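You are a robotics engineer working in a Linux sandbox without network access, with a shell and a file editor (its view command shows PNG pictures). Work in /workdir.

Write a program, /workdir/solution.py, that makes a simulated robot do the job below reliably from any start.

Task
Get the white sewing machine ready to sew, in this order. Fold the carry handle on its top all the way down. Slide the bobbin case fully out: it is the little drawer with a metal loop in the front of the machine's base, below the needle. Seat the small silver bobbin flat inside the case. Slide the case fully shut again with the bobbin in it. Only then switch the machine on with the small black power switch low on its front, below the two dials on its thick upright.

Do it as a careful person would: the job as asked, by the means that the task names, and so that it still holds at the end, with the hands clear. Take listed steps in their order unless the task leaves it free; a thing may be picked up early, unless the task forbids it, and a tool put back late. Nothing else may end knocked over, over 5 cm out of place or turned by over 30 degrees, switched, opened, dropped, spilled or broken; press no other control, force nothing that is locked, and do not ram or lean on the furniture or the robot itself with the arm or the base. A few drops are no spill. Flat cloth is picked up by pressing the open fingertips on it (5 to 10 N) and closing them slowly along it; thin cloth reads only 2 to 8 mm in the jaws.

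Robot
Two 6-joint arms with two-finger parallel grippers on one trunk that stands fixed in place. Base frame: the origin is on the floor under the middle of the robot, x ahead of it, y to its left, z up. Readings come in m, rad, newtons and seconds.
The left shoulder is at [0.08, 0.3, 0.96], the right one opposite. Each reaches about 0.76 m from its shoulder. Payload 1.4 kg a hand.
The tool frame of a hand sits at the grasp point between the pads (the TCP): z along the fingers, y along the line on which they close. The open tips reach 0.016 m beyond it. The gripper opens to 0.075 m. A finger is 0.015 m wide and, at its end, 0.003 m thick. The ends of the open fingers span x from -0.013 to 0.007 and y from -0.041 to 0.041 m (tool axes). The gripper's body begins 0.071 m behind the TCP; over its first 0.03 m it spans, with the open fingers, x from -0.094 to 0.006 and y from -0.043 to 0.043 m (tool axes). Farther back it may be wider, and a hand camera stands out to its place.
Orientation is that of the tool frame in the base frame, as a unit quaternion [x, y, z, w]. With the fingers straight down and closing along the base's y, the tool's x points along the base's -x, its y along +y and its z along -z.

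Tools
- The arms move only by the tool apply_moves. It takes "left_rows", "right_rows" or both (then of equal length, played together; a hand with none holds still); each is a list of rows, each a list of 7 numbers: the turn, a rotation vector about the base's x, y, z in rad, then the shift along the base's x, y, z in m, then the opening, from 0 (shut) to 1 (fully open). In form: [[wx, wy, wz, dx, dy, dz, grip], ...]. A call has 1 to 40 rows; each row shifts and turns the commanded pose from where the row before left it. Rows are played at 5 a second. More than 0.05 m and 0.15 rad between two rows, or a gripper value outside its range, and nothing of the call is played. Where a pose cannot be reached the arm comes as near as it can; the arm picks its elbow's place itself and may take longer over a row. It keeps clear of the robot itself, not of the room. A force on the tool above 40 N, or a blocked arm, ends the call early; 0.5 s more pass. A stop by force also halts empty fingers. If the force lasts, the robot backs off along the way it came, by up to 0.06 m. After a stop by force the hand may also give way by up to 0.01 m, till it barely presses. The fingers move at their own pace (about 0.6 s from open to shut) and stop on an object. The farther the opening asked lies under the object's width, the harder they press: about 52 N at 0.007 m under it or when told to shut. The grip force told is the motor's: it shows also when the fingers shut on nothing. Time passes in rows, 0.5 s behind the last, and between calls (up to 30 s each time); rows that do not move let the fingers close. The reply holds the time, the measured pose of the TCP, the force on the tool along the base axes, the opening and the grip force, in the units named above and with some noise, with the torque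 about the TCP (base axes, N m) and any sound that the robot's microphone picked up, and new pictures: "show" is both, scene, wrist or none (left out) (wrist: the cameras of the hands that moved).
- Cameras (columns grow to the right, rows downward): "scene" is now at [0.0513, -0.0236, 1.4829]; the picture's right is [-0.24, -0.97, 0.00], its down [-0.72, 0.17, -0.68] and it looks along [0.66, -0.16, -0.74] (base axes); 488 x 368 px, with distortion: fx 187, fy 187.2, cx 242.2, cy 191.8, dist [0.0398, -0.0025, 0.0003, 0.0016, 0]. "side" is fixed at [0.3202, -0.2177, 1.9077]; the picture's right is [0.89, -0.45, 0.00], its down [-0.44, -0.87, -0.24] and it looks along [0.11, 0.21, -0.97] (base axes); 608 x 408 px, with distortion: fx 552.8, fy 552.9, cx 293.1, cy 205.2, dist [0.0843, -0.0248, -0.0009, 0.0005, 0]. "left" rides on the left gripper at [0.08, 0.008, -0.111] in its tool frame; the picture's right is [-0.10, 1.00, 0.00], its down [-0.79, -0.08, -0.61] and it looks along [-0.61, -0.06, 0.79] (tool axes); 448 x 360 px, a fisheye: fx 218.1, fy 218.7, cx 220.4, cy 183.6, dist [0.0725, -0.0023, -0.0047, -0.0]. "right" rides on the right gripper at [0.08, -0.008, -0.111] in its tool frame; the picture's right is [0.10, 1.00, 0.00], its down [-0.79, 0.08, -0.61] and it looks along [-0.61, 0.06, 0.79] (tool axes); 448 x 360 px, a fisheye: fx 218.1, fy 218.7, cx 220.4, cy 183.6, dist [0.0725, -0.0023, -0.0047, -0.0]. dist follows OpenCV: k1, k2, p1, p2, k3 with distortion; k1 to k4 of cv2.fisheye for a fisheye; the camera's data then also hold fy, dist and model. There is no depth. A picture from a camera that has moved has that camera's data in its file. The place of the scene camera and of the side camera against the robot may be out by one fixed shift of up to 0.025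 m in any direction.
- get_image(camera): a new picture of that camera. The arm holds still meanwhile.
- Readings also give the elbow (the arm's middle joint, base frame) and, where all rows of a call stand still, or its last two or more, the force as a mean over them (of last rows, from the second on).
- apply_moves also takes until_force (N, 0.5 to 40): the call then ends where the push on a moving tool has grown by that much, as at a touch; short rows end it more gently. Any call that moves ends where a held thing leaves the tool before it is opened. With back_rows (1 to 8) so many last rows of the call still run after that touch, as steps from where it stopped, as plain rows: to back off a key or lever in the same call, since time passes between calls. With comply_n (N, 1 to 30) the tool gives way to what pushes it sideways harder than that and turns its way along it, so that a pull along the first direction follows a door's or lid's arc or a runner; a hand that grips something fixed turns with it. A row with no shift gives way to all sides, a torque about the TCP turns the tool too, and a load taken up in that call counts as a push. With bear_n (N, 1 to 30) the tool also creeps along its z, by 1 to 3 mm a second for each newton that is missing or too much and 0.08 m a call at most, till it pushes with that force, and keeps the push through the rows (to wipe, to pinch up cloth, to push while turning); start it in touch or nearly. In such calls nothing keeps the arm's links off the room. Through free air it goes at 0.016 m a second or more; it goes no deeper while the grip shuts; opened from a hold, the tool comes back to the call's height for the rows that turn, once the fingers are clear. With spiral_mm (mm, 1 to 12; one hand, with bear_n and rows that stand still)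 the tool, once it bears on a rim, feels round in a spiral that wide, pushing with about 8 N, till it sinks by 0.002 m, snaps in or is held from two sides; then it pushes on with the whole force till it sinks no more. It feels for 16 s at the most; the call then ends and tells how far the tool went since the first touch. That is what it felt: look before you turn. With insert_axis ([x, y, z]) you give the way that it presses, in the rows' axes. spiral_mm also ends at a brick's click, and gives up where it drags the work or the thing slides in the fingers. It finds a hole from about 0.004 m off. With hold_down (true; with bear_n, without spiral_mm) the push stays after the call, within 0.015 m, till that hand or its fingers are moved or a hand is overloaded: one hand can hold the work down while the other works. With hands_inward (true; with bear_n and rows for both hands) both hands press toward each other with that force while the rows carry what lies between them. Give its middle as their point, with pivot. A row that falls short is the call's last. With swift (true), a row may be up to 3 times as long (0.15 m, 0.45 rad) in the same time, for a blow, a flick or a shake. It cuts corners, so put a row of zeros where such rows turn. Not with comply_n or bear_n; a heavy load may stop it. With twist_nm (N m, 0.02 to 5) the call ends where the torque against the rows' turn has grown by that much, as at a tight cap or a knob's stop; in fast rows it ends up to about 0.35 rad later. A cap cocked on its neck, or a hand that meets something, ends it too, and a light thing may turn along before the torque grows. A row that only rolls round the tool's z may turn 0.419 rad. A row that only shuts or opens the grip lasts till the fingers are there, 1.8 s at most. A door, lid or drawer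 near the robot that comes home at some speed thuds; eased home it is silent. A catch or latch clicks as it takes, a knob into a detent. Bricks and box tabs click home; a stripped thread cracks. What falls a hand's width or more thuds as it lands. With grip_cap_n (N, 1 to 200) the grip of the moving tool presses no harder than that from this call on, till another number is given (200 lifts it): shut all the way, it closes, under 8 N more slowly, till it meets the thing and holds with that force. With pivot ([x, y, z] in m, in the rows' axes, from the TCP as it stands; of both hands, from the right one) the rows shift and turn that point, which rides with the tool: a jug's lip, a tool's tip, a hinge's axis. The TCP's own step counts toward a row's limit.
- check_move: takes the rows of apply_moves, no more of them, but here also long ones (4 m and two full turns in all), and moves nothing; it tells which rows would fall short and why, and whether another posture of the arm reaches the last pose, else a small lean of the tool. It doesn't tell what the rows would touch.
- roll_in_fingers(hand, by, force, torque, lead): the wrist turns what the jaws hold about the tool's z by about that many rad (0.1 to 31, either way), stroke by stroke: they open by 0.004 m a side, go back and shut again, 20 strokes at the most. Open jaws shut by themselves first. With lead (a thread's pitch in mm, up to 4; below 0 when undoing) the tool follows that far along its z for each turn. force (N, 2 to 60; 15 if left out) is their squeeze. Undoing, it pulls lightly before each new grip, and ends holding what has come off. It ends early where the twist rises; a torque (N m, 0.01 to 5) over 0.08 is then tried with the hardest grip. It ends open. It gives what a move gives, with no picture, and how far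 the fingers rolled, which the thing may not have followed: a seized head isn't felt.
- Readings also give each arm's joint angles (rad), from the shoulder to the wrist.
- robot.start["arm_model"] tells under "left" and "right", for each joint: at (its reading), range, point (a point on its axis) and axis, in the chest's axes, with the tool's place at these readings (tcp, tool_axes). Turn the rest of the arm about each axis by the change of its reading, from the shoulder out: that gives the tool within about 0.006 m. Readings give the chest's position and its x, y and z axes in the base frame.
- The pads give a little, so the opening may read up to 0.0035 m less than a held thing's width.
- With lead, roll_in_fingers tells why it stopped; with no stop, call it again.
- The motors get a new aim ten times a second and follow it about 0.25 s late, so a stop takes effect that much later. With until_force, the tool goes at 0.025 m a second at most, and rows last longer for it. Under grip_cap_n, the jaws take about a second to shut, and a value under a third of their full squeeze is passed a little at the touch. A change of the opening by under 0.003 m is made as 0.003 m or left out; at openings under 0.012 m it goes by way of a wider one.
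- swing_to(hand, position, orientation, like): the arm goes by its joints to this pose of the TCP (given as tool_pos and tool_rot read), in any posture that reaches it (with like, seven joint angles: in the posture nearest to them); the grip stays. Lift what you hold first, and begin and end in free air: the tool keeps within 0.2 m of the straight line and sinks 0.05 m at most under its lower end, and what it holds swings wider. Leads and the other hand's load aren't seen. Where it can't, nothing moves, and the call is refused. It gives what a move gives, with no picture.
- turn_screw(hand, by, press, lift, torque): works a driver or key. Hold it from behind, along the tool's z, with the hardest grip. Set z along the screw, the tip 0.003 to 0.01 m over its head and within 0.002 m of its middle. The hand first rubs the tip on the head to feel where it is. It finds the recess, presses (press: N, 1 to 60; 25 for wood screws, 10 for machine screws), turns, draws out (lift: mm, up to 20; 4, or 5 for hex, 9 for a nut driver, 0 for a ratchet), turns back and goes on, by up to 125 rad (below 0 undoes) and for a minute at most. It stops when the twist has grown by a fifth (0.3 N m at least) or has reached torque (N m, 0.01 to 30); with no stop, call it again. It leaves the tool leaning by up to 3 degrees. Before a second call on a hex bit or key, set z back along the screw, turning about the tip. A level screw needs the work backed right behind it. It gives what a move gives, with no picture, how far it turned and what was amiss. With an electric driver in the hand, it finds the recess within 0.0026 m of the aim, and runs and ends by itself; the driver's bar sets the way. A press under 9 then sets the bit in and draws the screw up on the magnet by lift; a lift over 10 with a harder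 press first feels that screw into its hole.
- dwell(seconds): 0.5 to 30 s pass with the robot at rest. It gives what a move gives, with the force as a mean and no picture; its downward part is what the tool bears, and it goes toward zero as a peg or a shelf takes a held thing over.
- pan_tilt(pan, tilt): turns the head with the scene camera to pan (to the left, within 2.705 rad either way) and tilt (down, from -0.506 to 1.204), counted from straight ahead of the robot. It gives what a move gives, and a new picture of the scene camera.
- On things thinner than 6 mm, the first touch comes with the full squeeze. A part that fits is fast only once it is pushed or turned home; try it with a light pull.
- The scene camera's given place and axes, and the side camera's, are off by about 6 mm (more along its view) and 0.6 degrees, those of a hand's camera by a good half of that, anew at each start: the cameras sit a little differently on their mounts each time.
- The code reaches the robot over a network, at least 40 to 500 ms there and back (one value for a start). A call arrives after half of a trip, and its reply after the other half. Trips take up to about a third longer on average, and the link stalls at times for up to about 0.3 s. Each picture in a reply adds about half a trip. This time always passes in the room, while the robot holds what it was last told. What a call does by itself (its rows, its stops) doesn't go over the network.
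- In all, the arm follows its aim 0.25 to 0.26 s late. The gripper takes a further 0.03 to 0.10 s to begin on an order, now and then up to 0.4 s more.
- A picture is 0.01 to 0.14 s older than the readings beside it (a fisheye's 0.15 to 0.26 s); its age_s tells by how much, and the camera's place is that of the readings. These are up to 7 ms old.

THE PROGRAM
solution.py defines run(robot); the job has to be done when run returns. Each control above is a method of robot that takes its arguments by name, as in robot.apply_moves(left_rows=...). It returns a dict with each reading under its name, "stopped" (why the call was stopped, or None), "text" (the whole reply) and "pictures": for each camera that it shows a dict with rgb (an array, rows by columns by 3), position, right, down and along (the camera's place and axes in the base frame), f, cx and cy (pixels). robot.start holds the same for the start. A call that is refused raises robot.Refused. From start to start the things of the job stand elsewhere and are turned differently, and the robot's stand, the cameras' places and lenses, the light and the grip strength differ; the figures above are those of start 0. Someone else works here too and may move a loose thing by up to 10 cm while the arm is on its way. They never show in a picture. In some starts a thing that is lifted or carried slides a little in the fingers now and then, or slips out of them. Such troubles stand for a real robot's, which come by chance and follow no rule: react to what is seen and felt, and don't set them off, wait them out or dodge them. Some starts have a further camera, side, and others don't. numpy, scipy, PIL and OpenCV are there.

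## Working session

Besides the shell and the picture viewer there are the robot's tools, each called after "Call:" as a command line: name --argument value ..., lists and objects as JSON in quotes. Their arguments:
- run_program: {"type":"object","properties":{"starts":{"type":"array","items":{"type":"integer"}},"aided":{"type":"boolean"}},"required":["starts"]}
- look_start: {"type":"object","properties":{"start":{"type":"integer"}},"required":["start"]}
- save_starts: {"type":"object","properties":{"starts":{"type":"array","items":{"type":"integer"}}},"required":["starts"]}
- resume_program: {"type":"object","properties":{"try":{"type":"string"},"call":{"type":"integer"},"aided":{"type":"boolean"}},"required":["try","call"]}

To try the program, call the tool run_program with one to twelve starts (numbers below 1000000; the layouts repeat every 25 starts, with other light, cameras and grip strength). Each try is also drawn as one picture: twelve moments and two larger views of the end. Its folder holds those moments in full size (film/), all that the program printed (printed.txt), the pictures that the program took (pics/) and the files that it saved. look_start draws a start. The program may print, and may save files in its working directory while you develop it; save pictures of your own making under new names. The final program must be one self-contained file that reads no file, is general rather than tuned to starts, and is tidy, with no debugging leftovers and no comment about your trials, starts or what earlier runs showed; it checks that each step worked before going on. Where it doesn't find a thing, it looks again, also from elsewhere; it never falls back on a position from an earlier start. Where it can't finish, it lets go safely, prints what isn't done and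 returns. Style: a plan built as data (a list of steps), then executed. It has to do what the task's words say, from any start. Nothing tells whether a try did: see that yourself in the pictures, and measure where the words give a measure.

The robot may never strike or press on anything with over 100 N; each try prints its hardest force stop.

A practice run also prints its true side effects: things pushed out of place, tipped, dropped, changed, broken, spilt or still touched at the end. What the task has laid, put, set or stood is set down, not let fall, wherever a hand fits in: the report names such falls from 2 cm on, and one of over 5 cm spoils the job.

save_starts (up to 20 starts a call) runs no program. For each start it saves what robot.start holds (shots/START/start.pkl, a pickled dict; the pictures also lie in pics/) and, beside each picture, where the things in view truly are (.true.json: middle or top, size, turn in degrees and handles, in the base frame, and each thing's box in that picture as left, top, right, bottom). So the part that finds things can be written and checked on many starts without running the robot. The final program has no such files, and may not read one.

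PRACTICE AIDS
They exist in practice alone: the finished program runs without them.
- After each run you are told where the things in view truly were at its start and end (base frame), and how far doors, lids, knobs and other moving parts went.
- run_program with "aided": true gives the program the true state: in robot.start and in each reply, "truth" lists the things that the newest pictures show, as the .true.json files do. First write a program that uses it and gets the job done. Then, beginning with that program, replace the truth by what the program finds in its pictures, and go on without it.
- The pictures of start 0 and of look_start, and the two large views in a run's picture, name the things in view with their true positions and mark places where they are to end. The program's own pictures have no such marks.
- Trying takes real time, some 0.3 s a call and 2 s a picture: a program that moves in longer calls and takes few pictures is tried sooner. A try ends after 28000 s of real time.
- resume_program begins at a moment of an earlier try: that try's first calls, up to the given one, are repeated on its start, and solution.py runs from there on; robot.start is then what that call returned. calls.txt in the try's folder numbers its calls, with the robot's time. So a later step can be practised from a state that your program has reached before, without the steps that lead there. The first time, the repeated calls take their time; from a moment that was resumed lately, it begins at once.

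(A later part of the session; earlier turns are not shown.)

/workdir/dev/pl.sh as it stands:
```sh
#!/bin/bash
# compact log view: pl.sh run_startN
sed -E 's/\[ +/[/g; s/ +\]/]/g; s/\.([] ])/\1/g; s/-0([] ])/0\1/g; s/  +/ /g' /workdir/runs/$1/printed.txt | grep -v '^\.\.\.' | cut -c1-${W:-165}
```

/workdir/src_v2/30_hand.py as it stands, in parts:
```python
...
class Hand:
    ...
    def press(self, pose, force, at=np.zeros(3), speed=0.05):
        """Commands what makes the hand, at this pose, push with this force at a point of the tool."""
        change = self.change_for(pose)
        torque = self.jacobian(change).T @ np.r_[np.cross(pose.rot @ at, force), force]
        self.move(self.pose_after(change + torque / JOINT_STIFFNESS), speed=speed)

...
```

Call:
run_program --starts '[23,30,41,45,58,67]' --aided true

```text
start 23: the program ran to its end; ended at 248 s after 245 calls; force stops 0; side effects: none; picture: runs/014_start23/film.png
truly, at the start (base frame, m): sewing machine carry handle middle [0.654, -0.089, 1.095], turned to 0.0 degrees (shut 0.0, open 85.0); bobbin case middle [0.507, -0.052, 0.806], slid to 0.0 (shut 0.0, open 0.052); bobbin middle [0.278, 0.158, 0.776], turned 36.0 degrees; sewing machine bobbin case top [0.516, -0.042, 0.803], turned -45.0 degrees; sewing machine power middle [0.71, -0.259, 0.865], slid to 0.0 (shut 0.0, open 0.01); sewing machine reverse key middle [0.532, -0.054, 0.955], slid to -0.0 (shut 0.0, open 0.003); sewing machine tension dial middle [0.564, -0.101, 1.02], turned to 50.0 degrees (shut 0.0, open 100.0); sewing machine length dial middle [0.691, -0.249, 0.92], turned to 100.0 degrees (shut 0.0, open 150.0); sewing machine start key middle [0.508, -0.03, 0.955], slid to -0.0 (shut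 0.0, open 0.003); sewing machine stitch dial middle [0.691, -0.249, 0.995], turned to 0.0 degrees (shut 0.0, open 110.0); sewing machine middle [0.651, -0.099, 0.916], turned -45.0 degrees; presser foot lever middle [0.575, -0.017, 0.898], slid to 0.0 (shut 0.0, open 0.012); sewing machine plug middle [0.82, -0.367, 0.88], turned -135.0 degrees; sewing machine handwheel middle [0.804, -0.252, 0.995], turned to 0.0 degrees (shut 0.0, open 360.0); thread spool middle [0.753, -0.152, 1.09], turned 135.0 degrees; sewing machine cord middle [0.831, -0.303, 0.789]
truly, at the end (base frame, m): sewing machine carry handle middle [0.632, -0.11, 1.067], turned to 85.0 degrees (shut 0.0, open 85.0); bobbin case middle [0.507, -0.052, 0.806], slid to 0.0 (shut 0.0, open 0.052); bobbin middle [0.516, -0.042, 0.809], turned 27.0 degrees; sewing machine bobbin case top [0.516, -0.043, 0.803], turned -45.0 degrees; sewing machine power middle [0.716, -0.265, 0.865], slid to 0.0088 (shut 0.0, open 0.01); sewing machine start key middle [0.508, -0.03, 0.955], slid to -0.0 (shut 0.0, open 0.003); sewing machine reverse key middle [0.533, -0.054, 0.955], slid to -0.0 (shut 0.0, open 0.003); presser foot lever middle [0.575, -0.017, 0.897], slid to 0.0008 (shut 0.0, open 0.012); sewing machine length dial middle [0.691, -0.249, 0.92], turned to 100.0 degrees (shut 0.0, open 150.0); sewing machine tension dial middle [0.564, -0.101, 1.02], turned to 50.0 degrees (shut 0.0, open 100.0); sewing machine stitch dial middle [0.691, -0.249, 0.995], turned to 0.0 degrees (shut 0.0, open 110.0); sewing machine middle [0.651, -0.099, 0.916], turned -45.0 degrees; sewing machine plug middle [0.82, -0.367, 0.88], turned -135.0 degrees; sewing machine handwheel middle [0.804, -0.252, 0.995], turned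 to -0.0 degrees (shut 0.0, open 360.0); sewing machine cord middle [0.831, -0.303, 0.789]; thread spool middle [0.753, -0.152, 1.09], turned 135.0 degrees
truly, parts that move: sewing machine carry handle turns from 0 (shut) to 85 (open) degrees: 0 at the start, 0 to 85 on the way, 85 at the end; bobbin case slides from 0 (shut) to 52 (open) mm: 0 at the start, 0 to 52 on the way, 0 at the end; sewing machine power slides from 0 (shut) to 10 (open) mm: 0 at the start, 0 to 8.9 on the way, 8.8 at the end; sewing machine reverse key slides from 0 (shut) to 3 (open) mm: -0 at the start, -0 to -0 on the way, -0 at the end; sewing machine tension dial turns from 0 (shut) to 100 (open) degrees: 50 at the start, 50 to 50 on the way, 50 at the end; sewing machine length dial turns from 0 (shut) to 150 (open) degrees: 100 at the start, 100 to 100 on the way, 100 at the end; sewing machine start key slides from 0 (shut) to 3 (open) mm: -0 at the start, -0 to -0 on the way, -0 at the end; sewing machine stitch dial turns from 0 (shut) to 110 (open) degrees: 0 at the start, 0 to 0 on the way, 0 at the end
......................................................................................................................................................................................................................................................................................................................................................................................................................................................................................................................................................................................................................................................................................................................................................................................................................................................................................................................................................................................................................................................................................................................................................................................................................................................................................................................................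.............................................................................................................................................................................................................................................................................................................................................................................................................................................................................................................................................................................................................................................................................................................................................................................................................................................................................................................................................................................................................................................................................................................................................................................................................................................................

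start 30: the program ran to its end; ended at 230 s after 228 calls; force stops 0; side effects: none; picture: runs/014_start30/film.png
truly, at the start (base frame, m): sewing machine carry handle middle [0.583, -0.018, 1.095], turned to 0.0 degrees (shut 0.0, open 85.0); bobbin case middle [0.436, 0.019, 0.806], slid to 0.0 (shut 0.0, open 0.052); bobbin middle [0.284, 0.187, 0.776], turned -10.0 degrees; sewing machine bobbin case top [0.445, 0.028, 0.803], turned -45.0 degrees; sewing machine length dial middle [0.621, -0.178, 0.92], turned to 100.0 degrees (shut 0.0, open 150.0); presser foot lever middle [0.504, 0.053, 0.898], slid to 0.0 (shut 0.0, open 0.012); sewing machine start key middle [0.437, 0.041, 0.955], slid to -0.0 (shut 0.0, open 0.003); sewing machine stitch dial middle [0.62, -0.179, 0.995], turned to 0.0 degrees (shut 0.0, open 110.0); sewing machine reverse key middle [0.462, 0.016, 0.955], slid to -0.0 (shut 0.0, open 0.003); sewing machine tension dial middle [0.493, -0.03, 1.02], turned to 50.0 degrees (shut 0.0, open 100.0); sewing machine middle [0.58, -0.028, 0.916], turned -45.0 degrees; sewing machine plug middle [0.749, -0.296, 0.88], turned -135.0 degrees; sewing machine handwheel middle [0.733, -0.181, 0.995], turned to 0.0 degrees (shut 0.0, open 360.0); sewing machine cord middle [0.76, -0.232, 0.789]; thread spool middle [0.682, -0.081, 1.09], turned 135.0 degrees
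truly, at the end (base frame, m): sewing machine carry handle middle [0.562, -0.04, 1.067], turned to 85.0 degrees (shut 0.0, open 85.0); bobbin case middle [0.436, 0.019, 0.806], slid to 0.0 (shut 0.0, open 0.052); bobbin middle [0.446, 0.028, 0.809], turned -28.0 degrees; sewing machine bobbin case top [0.446, 0.028, 0.803], turned -45.0 degrees; sewing machine power middle [0.646, -0.195, 0.865], slid to 0.01 (shut 0.0, open 0.01); sewing machine start key middle [0.437, 0.041, 0.955], slid to -0.0 (shut 0.0, open 0.003); sewing machine reverse key middle [0.462, 0.016, 0.955], slid to -0.0 (shut 0.0, open 0.003); presser foot lever middle [0.505, 0.053, 0.897], slid to 0.0007 (shut 0.0, open 0.012); sewing machine length dial middle [0.621, -0.178, 0.92], turned to 100.0 degrees (shut 0.0, open 150.0); sewing machine tension dial middle [0.493, -0.03, 1.02], turned to 50.0 degrees (shut 0.0, open 100.0); sewing machine stitch dial middle [0.621, -0.179, 0.995], turned to 0.0 degrees (shut 0.0, open 110.0); sewing machine middle [0.58, -0.028, 0.916], turned -45.0 degrees; sewing machine plug middle [0.749, -0.296, 0.88], turned -135.0 degrees; sewing machine handwheel middle [0.733, -0.181, 0.995], turned to -0.0 degrees (shut 0.0, open 360.0); thread spool middle [0.682, -0.081, 1.09], turned 135.0 degrees; sewing machine cord middle [0.76, -0.232, 0.789]
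truly, parts that move: sewing machine carry handle turns from 0 (shut) to 85 (open) degrees: 0 at the start, 0 to 85 on the way, 85 at the end; bobbin case slides from 0 (shut) to 52 (open) mm: 0 at the start, 0 to 52 on the way, 0 at the end; sewing machine length dial turns from 0 (shut) to 150 (open) degrees: 100 at the start, 100 to 100 on the way, 100 at the end; presser foot lever slides from 0 (shut) to 12 (open) mm: 0 at the start, 0 to 0.7 on the way, 0.7 at the end; sewing machine start key slides from 0 (shut) to 3 (open) mm: -0 at the start, -0 to -0 on the way, -0 at the end; sewing machine stitch dial turns from 0 (shut) to 110 (open) degrees: 0 at the start, 0 to 0 on the way, 0 at the end; sewing machine reverse key slides from 0 (shut) to 3 (open) mm: -0 at the start, -0 to -0 on the way, -0 at the end; sewing machine tension dial turns from 0 (shut) to 100 (open) degrees: 50 at the start, 50 to 50 on the way, 50 at the end
....................................................................................................................................................................................................................................................................................................................................................................................................................................................................................................................................................................................................................................................................................................................................................................................................................................................................................................................................................................................................................................................................................................................................................................................................................................................................................................................................................................................................................................................................................................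...............................................................................................................................................................................................................................................................................................................................................................................................................................................................................................................................................................................................................................................................................................................................................................................................................................................................................................................................................................................................................................................................................................

start 41: the program ran to its end; ended at 200 s after 223 calls; force stops 0; side effects: none; picture: runs/014_start41/film.png
truly, at the start (base frame, m): sewing machine carry handle middle [0.513, 0.053, 1.095], turned to 0.0 degrees (shut 0.0, open 85.0); bobbin case middle [0.366, 0.09, 0.806], slid to 0.0 (shut 0.0, open 0.052); bobbin middle [0.275, 0.22, 0.776], turned -75.0 degrees; sewing machine bobbin case top [0.375, 0.099, 0.803], turned -45.0 degrees; sewing machine power middle [0.568, -0.118, 0.865], slid to 0.0 (shut 0.0, open 0.01); presser foot lever middle [0.434, 0.124, 0.898], slid to 0.0 (shut 0.0, open 0.012); sewing machine start key middle [0.366, 0.112, 0.955], slid to -0.0 (shut 0.0, open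 0.003); sewing machine reverse key middle [0.391, 0.087, 0.955], slid to -0.0 (shut 0.0, open 0.003); sewing machine length dial middle [0.55, -0.108, 0.92], turned to 100.0 degrees (shut 0.0, open 150.0); sewing machine tension dial middle [0.423, 0.041, 1.02], turned to 50.0 degrees (shut 0.0, open 100.0); sewing machine middle [0.509, 0.042, 0.916], turned -45.0 degrees; sewing machine stitch dial middle [0.55, -0.108, 0.995], turned to 0.0 degrees (shut 0.0, open 110.0); sewing machine plug middle [0.678, -0.226, 0.88], turned -135.0 degrees; sewing machine handwheel middle [0.662, -0.111, 0.995], turned to 0.0 degrees (shut 0.0, open 360.0); sewing machine cord middle [0.689, -0.162, 0.789]; thread spool middle [0.612, -0.011, 1.09], turned 135.0 degrees
truly, at the end (base frame, m): sewing machine carry handle middle [0.491, 0.031, 1.067], turned to 85.0 degrees (shut 0.0, open 85.0); bobbin case middle [0.366, 0.09, 0.806], slid to 0.0 (shut 0.0, open 0.052); bobbin middle [0.375, 0.1, 0.809], turned -81.0 degrees; sewing machine bobbin case top [0.375, 0.099, 0.803], turned -45.0 degrees; sewing machine power middle [0.576, -0.125, 0.865], slid to 0.01 (shut 0.0, open 0.01); sewing machine start key middle [0.366, 0.112, 0.955], slid to -0.0 (shut 0.0, open 0.003); sewing machine reverse key middle [0.391, 0.087, 0.955], slid to -0.0 (shut 0.0, open 0.003); presser foot lever middle [0.434, 0.124, 0.897], slid to 0.0006 (shut 0.0, open 0.012); sewing machine length dial middle [0.55, -0.108, 0.92], turned to 100.0 degrees (shut 0.0, open 150.0); sewing machine stitch dial middle [0.55, -0.108, 0.995], turned to 0.0 degrees (shut 0.0, open 110.0); sewing machine tension dial middle [0.423, 0.041, 1.02], turned to 50.0 degrees (shut 0.0, open 100.0); sewing machine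 middle [0.509, 0.042, 0.916], turned -45.0 degrees; sewing machine plug middle [0.678, -0.226, 0.88], turned -135.0 degrees; sewing machine handwheel middle [0.662, -0.111, 0.995], turned to -0.0 degrees (shut 0.0, open 360.0); thread spool middle [0.612, -0.011, 1.09], turned 135.0 degrees; sewing machine cord middle [0.689, -0.162, 0.789]
truly, parts that move: sewing machine carry handle turns from 0 (shut) to 85 (open) degrees: 0 at the start, 0 to 85 on the way, 85 at the end; bobbin case slides from 0 (shut) to 52 (open) mm: 0 at the start, 0 to 52 on the way, 0 at the end; sewing machine power slides from 0 (shut) to 10 (open) mm: 0 at the start, 0 to 10 on the way, 10 at the end; presser foot lever slides from 0 (shut) to 12 (open) mm: 0 at the start, 0 to 0.6 on the way, 0.6 at the end; sewing machine start key slides from 0 (shut) to 3 (open) mm: -0 at the start, -0 to -0 on the way, -0 at the end; sewing machine reverse key slides from 0 (shut) to 3 (open) mm: -0 at the start, -0 to -0 on the way, -0 at the end; sewing machine length dial turns from 0 (shut) to 150 (open) degrees: 100 at the start, 100 to 100 on the way, 100 at the end; sewing machine tension dial turns from 0 (shut) to 100 (open) degrees: 50 at the start, 50 to 50 on the way, 50 at the end
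................................................................................................................................................................................................................................................................................................................................................................................................................................................................................................................................................................................................................................................................................................................................................................................................................................................................................................................................................................................................................................................................................................................................................................................................................................................................................................................................................................................................................................................................................................................................................................................................................................................................................................................................................................................................................................................................................................................................................................................................................................................................................................................................................................................................................................................................................................................................................................................................................................................................................................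...................................................................................................

start 45: the program ran to its end; ended at 215 s after 235 calls; force stops 0; side effects: none; picture: runs/014_start45/film.png
truly, at the start (base frame, m): sewing machine carry handle middle [0.583, -0.018, 1.095], turned to 0.0 degrees (shut 0.0, open 85.0); bobbin case middle [0.436, 0.019, 0.806], slid to 0.0 (shut 0.0, open 0.052); bobbin middle [0.267, 0.209, 0.776], turned 23.0 degrees; sewing machine bobbin case top [0.445, 0.028, 0.803], turned -45.0 degrees; sewing machine length dial middle [0.621, -0.178, 0.92], turned to 100.0 degrees (shut 0.0, open 150.0); presser foot lever middle [0.504, 0.053, 0.898], slid to 0.0 (shut 0.0, open 0.012); sewing machine start key middle [0.437, 0.041, 0.955], slid to -0.0 (shut 0.0, open 0.003); sewing machine stitch dial middle [0.62, -0.179, 0.995], turned to 0.0 degrees (shut 0.0, open 110.0); sewing machine reverse key middle [0.462, 0.016, 0.955], slid to -0.0 (shut 0.0, open 0.003); sewing machine tension dial middle [0.493, -0.03, 1.02], turned to 50.0 degrees (shut 0.0, open 100.0); sewing machine middle [0.58, -0.028, 0.916], turned -45.0 degrees; sewing machine plug middle [0.749, -0.296, 0.88], turned -135.0 degrees; sewing machine handwheel middle [0.733, -0.181, 0.995], turned to 0.0 degrees (shut 0.0, open 360.0); sewing machine cord middle [0.76, -0.232, 0.789]; thread spool middle [0.682, -0.081, 1.09], turned 135.0 degrees
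truly, at the end (base frame, m): sewing machine carry handle middle [0.562, -0.04, 1.067], turned to 85.0 degrees (shut 0.0, open 85.0); bobbin case middle [0.436, 0.019, 0.806], slid to 0.0 (shut 0.0, open 0.052); bobbin middle [0.444, 0.03, 0.809], turned 3.0 degrees; sewing machine bobbin case top [0.446, 0.028, 0.803], turned -45.0 degrees; sewing machine power middle [0.646, -0.195, 0.865], slid to 0.01 (shut 0.0, open 0.01); sewing machine start key middle [0.437, 0.041, 0.955], slid to -0.0 (shut 0.0, open 0.003); sewing machine reverse key middle [0.462, 0.016, 0.955], slid to -0.0 (shut 0.0, open 0.003); presser foot lever middle [0.505, 0.053, 0.897], slid to 0.0006 (shut 0.0, open 0.012); sewing machine length dial middle [0.621, -0.178, 0.92], turned to 100.0 degrees (shut 0.0, open 150.0); sewing machine tension dial middle [0.493, -0.03, 1.02], turned to 50.0 degrees (shut 0.0, open 100.0); sewing machine stitch dial middle [0.621, -0.179, 0.995], turned to 0.0 degrees (shut 0.0, open 110.0); sewing machine middle [0.58, -0.028, 0.916], turned -45.0 degrees; sewing machine handwheel middle [0.733, -0.181, 0.995], turned to -0.0 degrees (shut 0.0, open 360.0); sewing machine plug middle [0.749, -0.296, 0.88], turned -135.0 degrees; thread spool middle [0.682, -0.081, 1.09], turned 135.0 degrees; sewing machine cord middle [0.76, -0.232, 0.789]
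truly, parts that move: sewing machine carry handle turns from 0 (shut) to 85 (open) degrees: 0 at the start, 0 to 85 on the way, 85 at the end; bobbin case slides from 0 (shut) to 52 (open) mm: 0 at the start, 0 to 52 on the way, 0 at the end; sewing machine length dial turns from 0 (shut) to 150 (open) degrees: 100 at the start, 100 to 100 on the way, 100 at the end; presser foot lever slides from 0 (shut) to 12 (open) mm: 0 at the start, 0 to 0.6 on the way, 0.6 at the end; sewing machine start key slides from 0 (shut) to 3 (open) mm: -0 at the start, -0 to -0 on the way, -0 at the end; sewing machine stitch dial turns from 0 (shut) to 110 (open) degrees: 0 at the start, 0 to 0 on the way, 0 at the end; sewing machine reverse key slides from 0 (shut) to 3 (open) mm: -0 at the start, -0 to -0 on the way, -0 at the end; sewing machine tension dial turns from 0 (shut) to 100 (open) degrees: 50 at the start, 50 to 50 on the way, 50 at the end
....................................................................................................................................................................................................................................................................................................................................................................................................................................................................................................................................................................................................................................................................................................................................................................................................................................................................................................................................................................................................................................................................................................................................................................................................................................................................................................................................................................................................................................................................................................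...............................................................................................................................................................................................................................................................................................................................................................................................................................................................................................................................................................................................................................................................................................................................................................................................................................................................................................................................................................................................................................................................................................

start 58: the program ran to its end; ended at 234 s after 243 calls; force stops 0; side effects: none; picture: runs/014_start58/film.png
truly, at the start (base frame, m): sewing machine carry handle middle [0.583, -0.018, 1.095], turned to 0.0 degrees (shut 0.0, open 85.0); bobbin case middle [0.436, 0.019, 0.806], slid to 0.0 (shut 0.0, open 0.052); bobbin middle [0.334, 0.117, 0.776], turned 143.0 degrees; sewing machine bobbin case top [0.445, 0.028, 0.803], turned -45.0 degrees; sewing machine power middle [0.639, -0.188, 0.865], slid to 0.0 (shut 0.0, open 0.01); sewing machine length dial middle [0.621, -0.178, 0.92], turned to 100.0 degrees (shut 0.0, open 150.0); presser foot lever middle [0.504, 0.053, 0.898], slid to 0.0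 (shut 0.0, open 0.012); sewing machine start key middle [0.437, 0.041, 0.955], slid to -0.0 (shut 0.0, open 0.003); sewing machine stitch dial middle [0.62, -0.179, 0.995], turned to 0.0 degrees (shut 0.0, open 110.0); sewing machine reverse key middle [0.462, 0.016, 0.955], slid to -0.0 (shut 0.0, open 0.003); sewing machine tension dial middle [0.493, -0.03, 1.02], turned to 50.0 degrees (shut 0.0, open 100.0); sewing machine middle [0.58, -0.028, 0.916], turned -45.0 degrees; sewing machine plug middle [0.749, -0.296, 0.88], turned -135.0 degrees; sewing machine handwheel middle [0.733, -0.181, 0.995], turned to 0.0 degrees (shut 0.0, open 360.0); sewing machine cord middle [0.76, -0.232, 0.789]; thread spool middle [0.682, -0.081, 1.09], turned 135.0 degrees
truly, at the end (base frame, m): sewing machine carry handle middle [0.562, -0.04, 1.067], turned to 85.0 degrees (shut 0.0, open 85.0); bobbin case middle [0.436, 0.019, 0.806], slid to 0.0 (shut 0.0, open 0.052); bobbin middle [0.442, 0.029, 0.809], turned 136.0 degrees; sewing machine bobbin case top [0.446, 0.028, 0.803], turned -45.0 degrees; sewing machine power middle [0.646, -0.195, 0.865], slid to 0.01 (shut 0.0, open 0.01); sewing machine start key middle [0.437, 0.041, 0.955], slid to -0.0 (shut 0.0, open 0.003); sewing machine reverse key middle [0.462, 0.016, 0.955], slid to -0.0 (shut 0.0, open 0.003); presser foot lever middle [0.505, 0.053, 0.897], slid to 0.0008 (shut 0.0, open 0.012); sewing machine length dial middle [0.621, -0.179, 0.92], turned to 100.0 degrees (shut 0.0, open 150.0); sewing machine tension dial middle [0.493, -0.03, 1.02], turned to 50.0 degrees (shut 0.0, open 100.0); sewing machine stitch dial middle [0.621, -0.179, 0.995], turned to 0.0 degrees (shut 0.0, open 110.0);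 sewing machine middle [0.58, -0.028, 0.916], turned -45.0 degrees; sewing machine handwheel middle [0.733, -0.181, 0.995], turned to -0.0 degrees (shut 0.0, open 360.0); sewing machine plug middle [0.749, -0.296, 0.88], turned -135.0 degrees; thread spool middle [0.682, -0.081, 1.09], turned 135.0 degrees; sewing machine cord middle [0.76, -0.232, 0.789]
truly, parts that move: sewing machine carry handle turns from 0 (shut) to 85 (open) degrees: 0 at the start, 0 to 85 on the way, 85 at the end; bobbin case slides from 0 (shut) to 52 (open) mm: 0 at the start, 0 to 52 on the way, 0 at the end; sewing machine power slides from 0 (shut) to 10 (open) mm: 0 at the start, 0 to 10 on the way, 10 at the end; sewing machine length dial turns from 0 (shut) to 150 (open) degrees: 100 at the start, 100 to 100 on the way, 100 at the end; presser foot lever slides from 0 (shut) to 12 (open) mm: 0 at the start, 0 to 0.8 on the way, 0.8 at the end; sewing machine start key slides from 0 (shut) to 3 (open) mm: -0 at the start, -0 to -0 on the way, -0 at the end; sewing machine stitch dial turns from 0 (shut) to 110 (open) degrees: 0 at the start, 0 to 0 on the way, 0 at the end; sewing machine reverse key slides from 0 (shut) to 3 (open) mm: -0 at the start, -0 to -0 on the way, -0 at the end
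................................................................................................................................................................................................................................................................................................................................................................................................................................................................................................................................................................................................................................................................................................................................................................................................................................................................................................................................................................................................................................................................................................................................................................................................................................................................................................................................................................................................................................................................................................................................................................................................................................................................................................................................................................................................................................................................................................................................................................................................................................................................................................................................................................................................................................................................................................................................................................................................................................................................................................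...................................................................................................

start 67: the program ran to its end; ended at 277 s after 249 calls; force stops 0; side effects: none; picture: runs/014_start67/film.png
truly, at the start (base frame, m): sewing machine carry handle middle [0.619, -0.053, 1.095], turned to 0.0 degrees (shut 0.0, open 85.0); bobbin case middle [0.472, -0.016, 0.806], slid to 0.0 (shut 0.0, open 0.052); bobbin middle [0.284, 0.154, 0.776], turned -129.0 degrees; sewing machine bobbin case top [0.481, -0.007, 0.803], turned -45.0 degrees; sewing machine power middle [0.674, -0.224, 0.865], slid to 0.0 (shut 0.0, open 0.01); sewing machine length dial middle [0.656, -0.214, 0.92], turned to 100.0 degrees (shut 0.0, open 150.0); sewing machine stitch dial middle [0.656, -0.214, 0.995], turned to 0.0 degrees (shut 0.0, open 110.0); sewing machine tension dial middle [0.529, -0.065, 1.02], turned to 50.0 degrees (shut 0.0, open 100.0); sewing machine reverse key middle [0.497, -0.019, 0.955], slid to -0.0 (shut 0.0, open 0.003); sewing machine start key middle [0.472, 0.006, 0.955], slid to -0.0 (shut 0.0, open 0.003); presser foot lever middle [0.54, 0.018, 0.898], slid to 0.0 (shut 0.0, open 0.012); sewing machine middle [0.615, -0.064, 0.916], turned -45.0 degrees; sewing machine plug middle [0.784, -0.332, 0.88], turned -135.0 degrees; sewing machine handwheel middle [0.768, -0.217, 0.995], turned to 0.0 degrees (shut 0.0, open 360.0); sewing machine cord middle [0.795, -0.268, 0.789]; thread spool middle [0.718, -0.117, 1.09], turned 135.0 degrees
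truly, at the end (base frame, m): sewing machine carry handle middle [0.597, -0.075, 1.067], turned to 85.0 degrees (shut 0.0, open 85.0); bobbin case middle [0.472, -0.016, 0.806], slid to 0.0 (shut 0.0, open 0.052); bobbin middle [0.48, -0.008, 0.809], turned -123.0 degrees; sewing machine bobbin case top [0.481, -0.007, 0.803], turned -45.0 degrees; sewing machine power middle [0.682, -0.231, 0.865], slid to 0.01 (shut 0.0, open 0.01); sewing machine start key middle [0.472, 0.006, 0.955], slid to -0.0 (shut 0.0, open 0.003); sewing machine reverse key middle [0.497, -0.019, 0.955], slid to -0.0 (shut 0.0, open 0.003); presser foot lever middle [0.54, 0.018, 0.897], slid to 0.0009 (shut 0.0, open 0.012); sewing machine length dial middle [0.656, -0.214, 0.92], turned to 100.0 degrees (shut 0.0, open 150.0); sewing machine stitch dial middle [0.656, -0.214, 0.995], turned to 0.0 degrees (shut 0.0, open 110.0); sewing machine tension dial middle [0.529, -0.065, 1.02], turned to 50.0 degrees (shut 0.0, open 100.0); sewing machine middle [0.615, -0.064, 0.916], turned -45.0 degrees; sewing machine plug middle [0.784, -0.332, 0.88], turned -135.0 degrees; sewing machine handwheel middle [0.768, -0.217, 0.995], turned to -0.0 degrees (shut 0.0, open 360.0); thread spool middle [0.718, -0.117, 1.09], turned 135.0 degrees; sewing machine cord middle [0.795, -0.268, 0.789]
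truly, parts that move: sewing machine carry handle turns from 0 (shut) to 85 (open) degrees: 0 at the start, 0 to 85 on the way, 85 at the end; bobbin case slides from 0 (shut) to 52 (open) mm: 0 at the start, 0 to 52 on the way, 0 at the end; sewing machine power slides from 0 (shut) to 10 (open) mm: 0 at the start, 0 to 10 on the way, 10 at the end; sewing machine length dial turns from 0 (shut) to 150 (open) degrees: 100 at the start, 100 to 100 on the way, 100 at the end; sewing machine stitch dial turns from 0 (shut) to 110 (open) degrees: 0 at the start, 0 to 0 on the way, 0 at the end; sewing machine tension dial turns from 0 (shut) to 100 (open) degrees: 50 at the start, 50 to 50 on the way, 50 at the end; sewing machine reverse key slides from 0 (shut) to 3 (open) mm: -0 at the start, -0 to -0 on the way, -0 at the end; sewing machine start key slides from 0 (shut) to 3 (open) mm: -0 at the start, -0 to -0 on the way, -0 at the end
....................................................................................................................................................................................................................................................................................................................................................................................................................................................................................................................................................................................................................................................................................................................................................................................................................................................................................................................................................................................................................................................................................................................................................................................................................................................................................................................................................................................................................................................................................................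...............................................................................................................................................................................................................................................................................................................................................................................................................................................................................................................................................................................................................................................................................................................................................................................................................................................................................................................................................................................................................................................................................................
```

```bash
cd /workdir && cat > dev/sm.py <<'E'
import sys,glob,re
for run in sys.argv[1:]:
  for d in sorted(glob.glob(f'/workdir/runs/{run}*')):
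    L=open(d+'/printed.txt').read().split('\n'); step=''; F={}; ev=[]; T={}
    for l in L:
        if l.startswith('=='):
            step=l.split()[1]+(' '+l.split()[-2] if 'slide' in l else ''); T[step]=T.get(step) or l.split()[-1]
        m=re.search(r'press([\d.]+)',l)
        if m: F[step]=max(F.get(step,0),float(m.group(1)))
        if re.search('HEARD|STOPPED|Trouble|The check|Not done|Traceback|Error|out of reach',l): ev.append(step+': '+l.strip()[:110])
    un=sum('UNPLACED' in l for l in L); last=[l for l in L if l.startswith('real')]
    print(d.split('/')[-1],{k:v for k,v in F.items()},'unpl',un,re.sub(r'\s+',' ',last[0]) if last else '')
    for e in ev[:14]: print('     ',e)
E
python3 dev/sm.py 014; W=140 dev/pl.sh 014_start23 | sed -E 's/ B\[.*//' | sed -n '/== switch the/,$p' | head -60
```

```text
014_start23 {'fold': 4.0, 'slide out': 4.0, 'slide shut': 5.0, 'switch': 13.0} unpl 5 real 528 sim 247.9 | H85.0 C0.0 P0.0088 B[-136. -55. 39.]0 M[0.651, -0.099]-45.0
      slide shut: HEARD thud
      switch: STOPPED stopped in row 7 (right hand): the arm was blocked; the commanded pose is now the measured one
      switch: Trouble with 'switch the machine on': the right hand was stopped: stopped in row 7 (right hand): the arm was b
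014_start30 {'fold': 4.0, 'slide out': 4.0, 'slide shut': 5.0, 'switch': 14.0} unpl 3 real 489 sim 229.5 | H85.0 C0.0 P0.01 B[-134. -55. 39.]0 M[0.58, -0.028]-45.0
      switch: Trouble with 'switch the machine on': it does not give
014_start41 {'fold': 4.0, 'slide out': 5.0, 'slide shut': 5.0, 'switch': 12.0} unpl 2 real 430 sim 199.8 | H85.0 C0.0 P0.01 B[-136. -54. 39.]0 M[0.509, 0.042]-45.0
      slide shut: HEARD thud
014_start45 {'fold': 4.0, 'slide out': 4.0, 'slide shut': 5.0, 'switch': 9.0} unpl 3 real 456 sim 215.4 | H85.0 C0.0 P0.01 B[-137. -55. 39.]0 M[0.58, -0.028]-45.0
      seat: Trouble with 'seat the bobbin in the case': the bobbin is no longer where it was
      slide shut: HEARD thud
014_start58 {'fold': 4.0, 'slide out': 6.0, 'slide shut': 6.0, 'switch': 14.0} unpl 0 real 519 sim 234.2 | H85.0 C0.0 P0.01 B[-138. -57. 39.]0 M[0.58, -0.028]-45.0
      seat: Trouble with 'seat the bobbin in the case': the bobbin is no longer where it was
014_start67 {'fold': 4.0, 'slide out': 6.0, 'slide shut': 6.0, 'switch': 11.0} unpl 0 real 574 sim 276.4 | H85.0 C0.0 P0.01 B[-135. -56. 39.]0 M[0.615, -0.064]-45.0
      seat: Trouble with 'seat the bobbin in the case': the bobbin is no longer where it was
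      slide shut: HEARD thud
== switch the machine on 168.1
175 open r at[31.5 -279.8 141.2] F[0 0.3 -0.7] w0.0239 | H85.0 C0.0 P0.0
177 travel r at[124.2 -140 130.8] miss[-0.8 -5 0.8][-0.1 0.4 -0.3] F[1.7 2.1 -1.6] w0.0239 | H85.0 C0.0 P0.0
178 look 0.85 171 d[3.9 0.6 0.1][-0.4 -0.7 -1.2] now[128.1 -139.4 130.9]
 read knob_edges -0.5
180 travel r at[156.2 -124.6 97.9] miss[-1.1 -0.8 1.7][-0.3 -0.1 -0.4] F[-0.2 -0.2 0.3] w0.0239 | H85.0 C0.0 P0.0
181 look 0.82 163 d[-3.9 -0.9 0.9][-0.5 0.3 1.2] now[152.3 -125.5 98.8]
184 guide r at[157.4 -104.3 97.5] miss[0.1 -0.5 1.3][0.4 -0.2 0] F[2.4 3.6 -1.5] w0.0239 | H85.0 C0.0 P0.0
185 look 0.75 144 d[1.5 -1.7 0.1][0.1 0 0.1] now[158.9 -106 97.7]
191 guide r at[158.3 -84.8 96.6] miss[1 -1 0.3][0.3 0 0.1] F[6.3 10.2 -3.6] w0.0239 | H85.0 C0.0 P0.0
192 open r at[158.9 -84.5 96.4] F[5.4 9 -3.2] w0.0125 | H85.0 C0.0 P0.0002
193 look 0.76 145 d[0.4 -1 0.5][0.2 0 -0.2] now[159.3 -85.5 96.9]
194 look 0.77 147 d[0 0 0][0 0 0] now[159.3 -85.4 96.9]
195 press2.0 r at[164.2 -88.7 97.4] miss[-5.1 -3.2 0.5][0 0.2 0.7] F[6.7 6.2 -2.1] w0.0125 | H85.0 C0.0 P0.0004
196 look 0.77 147 d[-4.2 3.3 -0.5][0 0 0.6] now[160 -85.3 96.8]
197 press3.0 r at[161.6 -85.8 96.9] miss[-7.7 -0.3 0.1][0.1 0.1 1.6] F[7.9 5.6 -2] w0.0125 | H85.0 C0.0 P0.0013
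198 look 0.77 142 d[-0.6 0.4 0][0 0.1 0.1] now[161 -85.4 96.9]
199 press4.0 r at[161.6 -86 97.3] miss[-7.7 -0.6 0.4][0.1 0.2 1.7] F[9.5 6.4 -2.2] w0.0125 | H85.0 C0.0 P0.0016
200 look 0.77 143 d[-0.3 0.7 -0.4][-0.1 -0.1 0] now[161.3 -85.4 96.9]
201 press5.0 r at[161.9 -85.4 97.1] miss[-7.4 0 0.2][0 0 1.6] F[9.9 5.4 -1.9] w0.0125 | H85.0 C0.0 P0.0018
202 look 0.78 143 d[-0.4 0 -0.2][0.1 0.1 0.1] now[161.5 -85.4 96.9]
203 press6.0 r at[162 -85.6 97.2] miss[-7.4 -0.2 0.3][0.1 -0.1 1.6] F[11 5.6 -2.1] w0.0125 | H85.0 C0.0 P0.002
204 look 0.78 143 d[-0.3 0.2 -0.3][-0.1 0.1 0.1] now[161.7 -85.4 96.9]
205 press7.0 r at[162.5 -85.7 96.7] miss[-6.8 -0.2 -0.2][0 0 1.6] F[12.1 5.7 -2] w0.0125 | H85.0 C0.0 P0.0027
206 look 0.78 145 d[-0.1 0.3 0.2][0 0 0.1] now[162.4 -85.4 96.9]
207 press8.0 r at[164.1 -85.8 97] miss[-5.3 -0.4 0.1][0 -0.4 1.4] F[12.5 5 -1.9] w0.0125 | H85.0 C0.0 P0.0039
208 look 0.78 144 d[-0.4 0.4 0][0 0 0] now[163.6 -85.4 96.9]
209 press9.0 r at[164.7 -85.8 97.1] miss[-4.7 -0.3 0.3][-0.1 -0.5 1.1] F[13 4.4 -1.7] w0.0125 | H85.0 C0.0 P0.0049
210 look 0.78 141 d[-0.3 0.3 -0.2][-0.1 0 0] now[164.4 -85.5 97]
211 press10.0r at[165.8 -85.8 97.1] miss[-3.5 -0.3 0.2][-0.2 -0.7 0.7] F[13 3.2 -1.3] w0.0125 | H85.0 C0.0 P0.0061
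212 look 0.79 143 d[-0.2 0.3 -0.1][0.1 0 0.2] now[165.6 -85.5 97]
213 press11.0r at[166.7 -85.8 96.9] miss[-2.6 -0.4 0][-0.1 -1 0.7] F[14 3.3 -1.5] w0.0125 | H85.0 C0.0 P0.0069
214 look 0.77 139 d[-0.4 0.4 0.1][-0.1 0 -0.1] now[166.3 -85.5 97]
215 press12.0r at[167.6 -85.8 97.1] miss[-1.8 -0.3 0.2][-0.2 -1.1 0.4] F[14 2.1 -1.1] w0.0125 | H85.0 C0.0 P0.0078
216 look 0.77 138 d[-0.3 0.3 -0.1][0.1 0.1 0.1] now[167.2 -85.5 97]
217 press13.0r at[168.6 -85.9 97.4] miss[-0.7 -0.4 0.5][-0.2 -1.2 0.1] F[14.5 1.4 -0.9] w0.0125 | H85.0 C0.0 P0.0089
218 look 0.75 135 d[-0.3 0.3 -0.4][0 0.1 0.1] now[168.3 -85.6 97]
 STOPPED stopped in row 7 (right hand): the arm was blocked; the commanded pose is now the measured one
Trouble with 'switch the machine on': the right hand was stopped: stopped in row 7 (right hand): the arm was blocked; the commanded pose is 
223 open r at[162.3 -81.5 95.4] F[0 0 0.1] w0.0243 | H85.0 C0.0 P0.0089
226 open r at[161.6 -121.4 104.9] F[-1.2 -1.7 0.9] w0.0243 | H85.0 C0.0 P0.0088
228 travel r at[124.1 -136.4 119.3] miss[-0.9 -1.4 -10.7][-0.5 0.4 0.5] F[-3.7 -3.8 3.5] w0.0243 | H85.0 C0.0 P0.0088
229 look 0.86 160 d[10 -3.2 -0.2][0.4 -0.7 -2.2] now[134.1 -139.6 119.1]
 read knob_edges None
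231 travel r at[124.1 -135.4 123.7] miss[-0.9 -0.4 -6.3][-0.3 0.5 -0.6] F[-2.2 -2.9 2.4] w0.0243 | H85.0 C0.0 P0.0088
232 look 0.80 186 d[-1.1 0.9 0.4][-0.5 0.2 0.2] now[123 -134.5 124.1]
 read knob_edges None
234 travel r at[125.1 -135.4 125.2] miss[0.1 -0.4 -4.8][-0.6 0.4 0.3] F[-2.7 -2.5 2.2] w0.0243 | H85.0 C0.0 P0.0088
235 look 0.88 195 d[-0.4 -1.4 0.6][0.5 -0.1 0] now[124.8 -136.8 125.8]
 read knob_edges 9.0
237 travel r at[123.3 -136.4 118.1] miss[-1.7 -1.4 -11.9][-0.9 0.7 -0.4] F[-2.8 -2.8 3.2] w0.0243 | H85.0 C0.0 P0.0088
238 look 0.86 171 d[-0.2 2 -1][-0.1 -0.1 -0.2] now[123.1 -134.4 117.1]
 read knob_edges None
240 travel r at[124.2 -135.4 127] miss[-0.8 -0.4 -3][-0.2 0.5 -0.6] F[-1.3 -1.7 1.6] w0.0243 | H85.0 C0.0 P0.0088
241 look 0.79 187 d[0.5 -0.6 0.4][-0.4 0.1 0.2] now[124.7 -136 127.4]
 read knob_edges None
243 travel r at[125.7 -134.5 129.2] miss[0.7 0.5 -0.8][-0.2 0 0.3] F[-2.1 -1.9 1.5] w0.0243 | H85.0 C0.0 P0.0088
244 look 0.86 185 d[-0.6 -0.6 1.2][0.6 -0.2 0.1] now[125.1 -135.1 130.4]
 read knob_edges 9.5
== take the right hand off the switch 244.2
```

```bash
cd /workdir && for s in 30 41 45 58 67; do echo "-- $s"; W=140 dev/pl.sh 014_start$s | sed -E 's/ B\[.*//; s/\| H85.0 C-?0.0//' | sed -n '/== switch the/,$p' | grep 'press\|guide\|open\|read' | sed -n '4,24p'; done
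```

```text
-- 30
186 guide r at[157.7 -85 96.5] miss[0.5 -1.2 0.3][0.1 -0.2 0.1] F[4.5 8.6 -2.4] w0.0242  P0.0
187 open r at[158.1 -84.5 96.3] F[3.9 7.6 -2.1] w0.0125  P0.0001
190 press2.0 r at[162.7 -88.3 97] miss[-5.4 -3.3 0.2][0.2 -0.1 0.4] F[6.2 6.8 -1.8] w0.0125  P0.0002
192 press3.0 r at[159.3 -85.3 96.7] miss[-8.7 -0.3 -0.1][0.2 0.1 1.2] F[6.9 5.1 -1.4] w0.0125  P0.0003
194 press4.0 r at[159.1 -85.2 96.7] miss[-9 -0.2 -0.1][0.5 0.2 1.4] F[8.4 5.7 -1.7] w0.0125  P0.0004
196 press5.0 r at[159.3 -85.5 97.1] miss[-8.7 -0.5 0.3][0.4 0.1 1.4] F[9.6 6.1 -1.7] w0.0125  P0.0005
198 press6.0 r at[159.5 -85.4 96.8] miss[-8.6 -0.4 0][0.5 0.1 1.3] F[10.4 5.6 -1.7] w0.0123  P0.0007
200 press7.0 r at[159.6 -85.2 97] miss[-8.4 -0.2 0.2][0.5 0 1.4] F[11.6 5.8 -1.7] w0.0123  P0.0008
202 press8.0 r at[160.1 -85.4 96.5] miss[-8 -0.4 -0.3][0.4 0 1.4] F[12.5 5.8 -1.7] w0.0123  P0.0012
204 press9.0 r at[161.2 -85.3 97] miss[-6.8 -0.3 0.2][0.4 0 1.3] F[13.2 5.3 -1.4] w0.0123  P0.0024
206 press10.0r at[161.9 -85.3 96.5] miss[-6.1 -0.3 -0.3][0.5 0 1.3] F[14.1 5.2 -1.6] w0.0123  P0.0033
208 press11.0r at[163.6 -85.4 97] miss[-4.4 -0.4 0.2][0.4 0 1] F[14.5 4.5 -1.2] w0.0123  P0.0049
210 press12.0r at[165 -85.3 96.6] miss[-3 -0.3 -0.2][0.4 -0.2 0.8] F[14.9 3.6 -1.2] w0.0123  P0.0063
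212 press13.0r at[166.5 -85.4 96.9] miss[-1.6 -0.4 0.1][0.1 -0.3 0.4] F[14.9 2.2 -0.7] w0.0123  P0.008
214 press14.0r at[168.6 -85.8 97.1] miss[0.6 -0.8 0.3][0.2 -0.4 0] F[15.4 1.7 -0.6] w0.0123  P0.0099
218 open r at[165 -83.3 96.3] F[0.8 0.2 -0.2] w0.0243  P0.01
221 open r at[165 -123.2 107.7] F[-1.5 -2.3 0.9] w0.0243  P0.01
 read knob_edges 10.0
 read knob_edges 10.0
The sewing machine is ready to sew.
-- 41
191 guide r at[157.3 -84.9 96.1] miss[0 -1.1 -0.1][0.2 0 0.1] F[2.2 5.1 -2] w0.0241  P0.0
192 open r at[157.4 -84.8 96.6] F[2.2 5.1 -2.1] w0.0124  P0.0
195 press2.0 r at[161.8 -86.7 97.2] miss[-5.5 -1.6 0.4][0.2 0 0.3] F[5.2 5.7 -2] w0.0124  P0.0001
197 press3.0 r at[158.4 -84.9 96.5] miss[-9 0.1 -0.3][0.2 0.1 1.4] F[6.9 5.4 -2.1] w0.0123  P0.0002
199 press4.0 r at[158.4 -85 96.6] miss[-9 0.1 -0.1][0.2 -0.1 1.5] F[8 5.7 -2.2] w0.0123  P0.0004
201 press5.0 r at[159 -85.5 96.9] miss[-8.4 -0.5 0.1][0.2 -0.2 1.5] F[9.3 6.5 -2.4] w0.0123  P0.0009
203 press6.0 r at[159.6 -84.9 96.8] miss[-7.7 0.2 0.1][0.2 -0.3 1.5] F[9.8 5.2 -2.1] w0.0123  P0.0016
205 press7.0 r at[162.2 -85 97.2] miss[-5.1 0.1 0.4][0 -0.5 1.2] F[9.8 3.7 -1.5] w0.0124  P0.0047
207 press8.0 r at[164.4 -85.4 96.7] miss[-2.9 -0.3 -0.1][-0.2 -0.5 1] F[10.2 3.1 -1.2] w0.0124  P0.0062
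209 press9.0 r at[165.5 -85.4 97.4] miss[-1.9 -0.3 0.6][-0.2 -0.9 0.9] F[10.9 2.6 -1.1] w0.0124  P0.0078
211 press10.0r at[165.9 -85.2 96.9] miss[-1.4 -0.1 0.2][-0.3 -0.7 0.7] F[11.3 1.5 -0.6] w0.0124  P0.0081
213 press11.0r at[167.9 -85 96.9] miss[0.5 0.1 0.1][-0.3 -0.9 0.5] F[11.6 0.4 -0.4] w0.0124  P0.01
215 press12.0r at[167.9 -85.2 97] miss[0.6 -0.1 0.2][-0.4 -1 0.4] F[12.6 0.4 -0.3] w0.0124  P0.01
218 open r at[164.9 -84.8 95.9] F[0.7 0.7 -0.2] w0.0244  P0.01
 read knob_edges 10.5
The sewing machine is ready to sew.
-- 45
209 guide r at[156.4 -83.8 95.8] miss[-0.8 0 -0.5][0.1 0 0.2] F[1.7 3.2 -0.9] w0.0239  P0.0
210 open r at[157 -83.5 97.5] F[1.2 2.6 -1] w0.0124  P0.0
213 press2.0 r at[164 -88.2 96.9] miss[-5.4 -2.9 0.1][0.2 0 0.1] F[6.5 6.9 -1.5] w0.0122  P0.0003
215 press3.0 r at[162.6 -85.7 96.7] miss[-6.8 -0.4 -0.1][0.2 0 0.7] F[6.7 4.8 -1.1] w0.0122  P0.0023
217 press4.0 r at[164.5 -85.6 97] miss[-4.9 -0.3 0.2][0.4 0.1 0.8] F[7.2 4.2 -1] w0.0122  P0.0047
219 press5.0 r at[165.3 -85.7 96.8] miss[-4 -0.4 0][0.5 -0.1 0.9] F[8.3 4.3 -1.2] w0.0122  P0.005
221 press6.0 r at[165 -85.6 96.6] miss[-4.4 -0.3 -0.2][0.3 0 0.7] F[9.1 3.8 -1] w0.0122  P0.0052
223 press7.0 r at[166.5 -86 97] miss[-2.8 -0.7 0.2][0.4 -0.1 0.8] F[10.1 4 -1] w0.0122  P0.0064
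225 press8.0 r at[168.9 -85.5 96.7] miss[-0.4 -0.2 -0.1][0.5 -0.2 0.2] F[9.2 1.4 -0.7] w0.0122  P0.0094
227 press9.0 r at[169.7 -85.6 96.9] miss[0.3 -0.4 0.1][0.5 -0.4 0.3] F[10.4 1.7 -0.8] w0.0122  P0.01
230 open r at[166.9 -83.8 92.6] F[0.5 -0.2 -0.1] w0.0241  P0.01
 read knob_edges 10.0
The sewing machine is ready to sew.
-- 58
207 guide r at[157.6 -84.4 95.1] miss[0.4 -0.5 -1.1][0 0.2 -0.1] F[2.3 4.5 -1.2] w0.024  P0.0
208 open r at[157.7 -84.3 96] F[2.5 4.9 -1.6] w0.0125  P0.0
211 press2.0 r at[164.4 -87.7 96.7] miss[-5.1 -2.5 0][0.1 -0.1 0.4] F[5.8 5.9 -1.5] w0.0124  P0.0002
213 press3.0 r at[160.5 -85.9 96.9] miss[-8.9 -0.7 0.2][0.4 0.1 1.4] F[7.9 6.7 -1.9] w0.0124  P0.0003
215 press4.0 r at[161 -85.4 96.6] miss[-8.5 -0.2 -0.2][0.4 0.1 1.4] F[8.5 5.9 -1.7] w0.0124  P0.0004
217 press5.0 r at[160.8 -85.6 97.1] miss[-8.7 -0.4 0.4][0.4 0 1.4] F[9.7 6.2 -1.8] w0.0124  P0.0005
219 press6.0 r at[160.8 -85.4 96.6] miss[-8.6 -0.2 -0.2][0.4 0.1 1.5] F[10.8 6.2 -1.8] w0.0124  P0.0006
221 press7.0 r at[161.7 -85.5 96.7] miss[-7.8 -0.3 0][0.4 -0.1 1.5] F[11.6 6 -1.8] w0.0124  P0.0014
223 press8.0 r at[162.1 -85.8 96.6] miss[-7.4 -0.5 -0.1][0.4 -0.1 1.4] F[12.7 6.1 -1.8] w0.0124  P0.0018
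225 press9.0 r at[162.8 -85.4 96.9] miss[-6.7 -0.2 0.2][0.4 -0.3 1.3] F[13.3 5.4 -1.7] w0.0124  P0.0022
227 press10.0r at[164.2 -85.4 97] miss[-5.3 -0.1 0.3][0.3 -0.3 1] F[13.6 4.4 -1.4] w0.0124  P0.0042
229 press11.0r at[166.9 -85.8 96.8] miss[-2.6 -0.6 0.1][0.2 -0.4 0.7] F[13.8 3.6 -1.1] w0.0124  P0.0064
231 press12.0r at[168.3 -85.5 97] miss[-1.1 -0.3 0.3][0.1 -0.4 0.1] F[13.3 1.4 -0.6] w0.0124  P0.0083
233 press13.0r at[170.2 -85.9 96.4] miss[0.7 -0.6 -0.3][0.1 -0.6 -0.1] F[14 1.2 -0.6] w0.0124  P0.01
235 press14.0r at[170 -85.7 97] miss[0.5 -0.5 0.3][0.2 -0.5 -0.4] F[14.6 0.6 -0.5] w0.0124  P0.01
238 open r at[164.8 -82.1 96.4] F[0.1 -1.2 -0.2] w0.0244  P0.01
 read knob_edges 10.0
The sewing machine is ready to sew.
-- 67
219 guide r at[157.9 -85 96.4] miss[0.6 -1.2 0.2][0 0 0] F[4 6.9 -2.3] w0.024  P0.0
220 open r at[158 -84.8 96.6] F[3.7 6.5 -2.1] w0.0124  P0.0
223 press2.0 r at[163.9 -87.7 97.1] miss[-4.4 -2.7 0.5][0.2 -0.3 0] F[5 4.5 -1.7] w0.0124  P0.0014
225 press3.0 r at[162.1 -85.2 96.7] miss[-6.2 -0.3 0.1][0.1 -0.1 0.7] F[6.1 3.7 -1.5] w0.0124  P0.003
227 press4.0 r at[163.1 -85 97] miss[-5.2 -0.1 0.3][0 -0.3 0.8] F[6.9 3.5 -1.3] w0.0124  P0.004
229 press5.0 r at[164 -85.2 96.5] miss[-4.2 -0.2 -0.1][-0.2 -0.4 0.7] F[7.4 2.8 -1] w0.0124  P0.0054
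231 press6.0 r at[164.8 -85.5 96.5] miss[-3.4 -0.6 -0.1][-0.1 -0.4 0.6] F[8.8 3.4 -1.2] w0.0124  P0.0062
233 press7.0 r at[166 -85.1 97.2] miss[-2.2 -0.2 0.6][-0.2 -0.4 0.3] F[8.5 1.6 -0.6] w0.0124  P0.0072
235 press8.0 r at[166.7 -85.4 97.1] miss[-1.5 -0.5 0.4][-0.2 -0.7 0.2] F[9.5 1.7 -0.7] w0.0124  P0.0082
237 press9.0 r at[167.9 -85.2 96.2] miss[-0.4 -0.3 -0.5][-0.3 -0.9 0] F[9.8 0.7 -0.5] w0.0124  P0.0092
239 press10.0r at[168.8 -85.3 97.3] miss[0.5 -0.3 0.6][-0.2 -1.2 -0.3] F[10.3 0.2 -0.5] w0.0124  P0.01
241 press11.0r at[168.7 -85.2 96.7] miss[0.5 -0.3 0.1][-0.3 -0.9 -0.1] F[11.4 0.3 -0.3] w0.0124  P0.01
244 open r at[164.2 -82.8 95.8] F[0.3 -0.6 -0.1] w0.0243  P0.01
 read knob_edges 10.0
The sewing machine is ready to sew.
```

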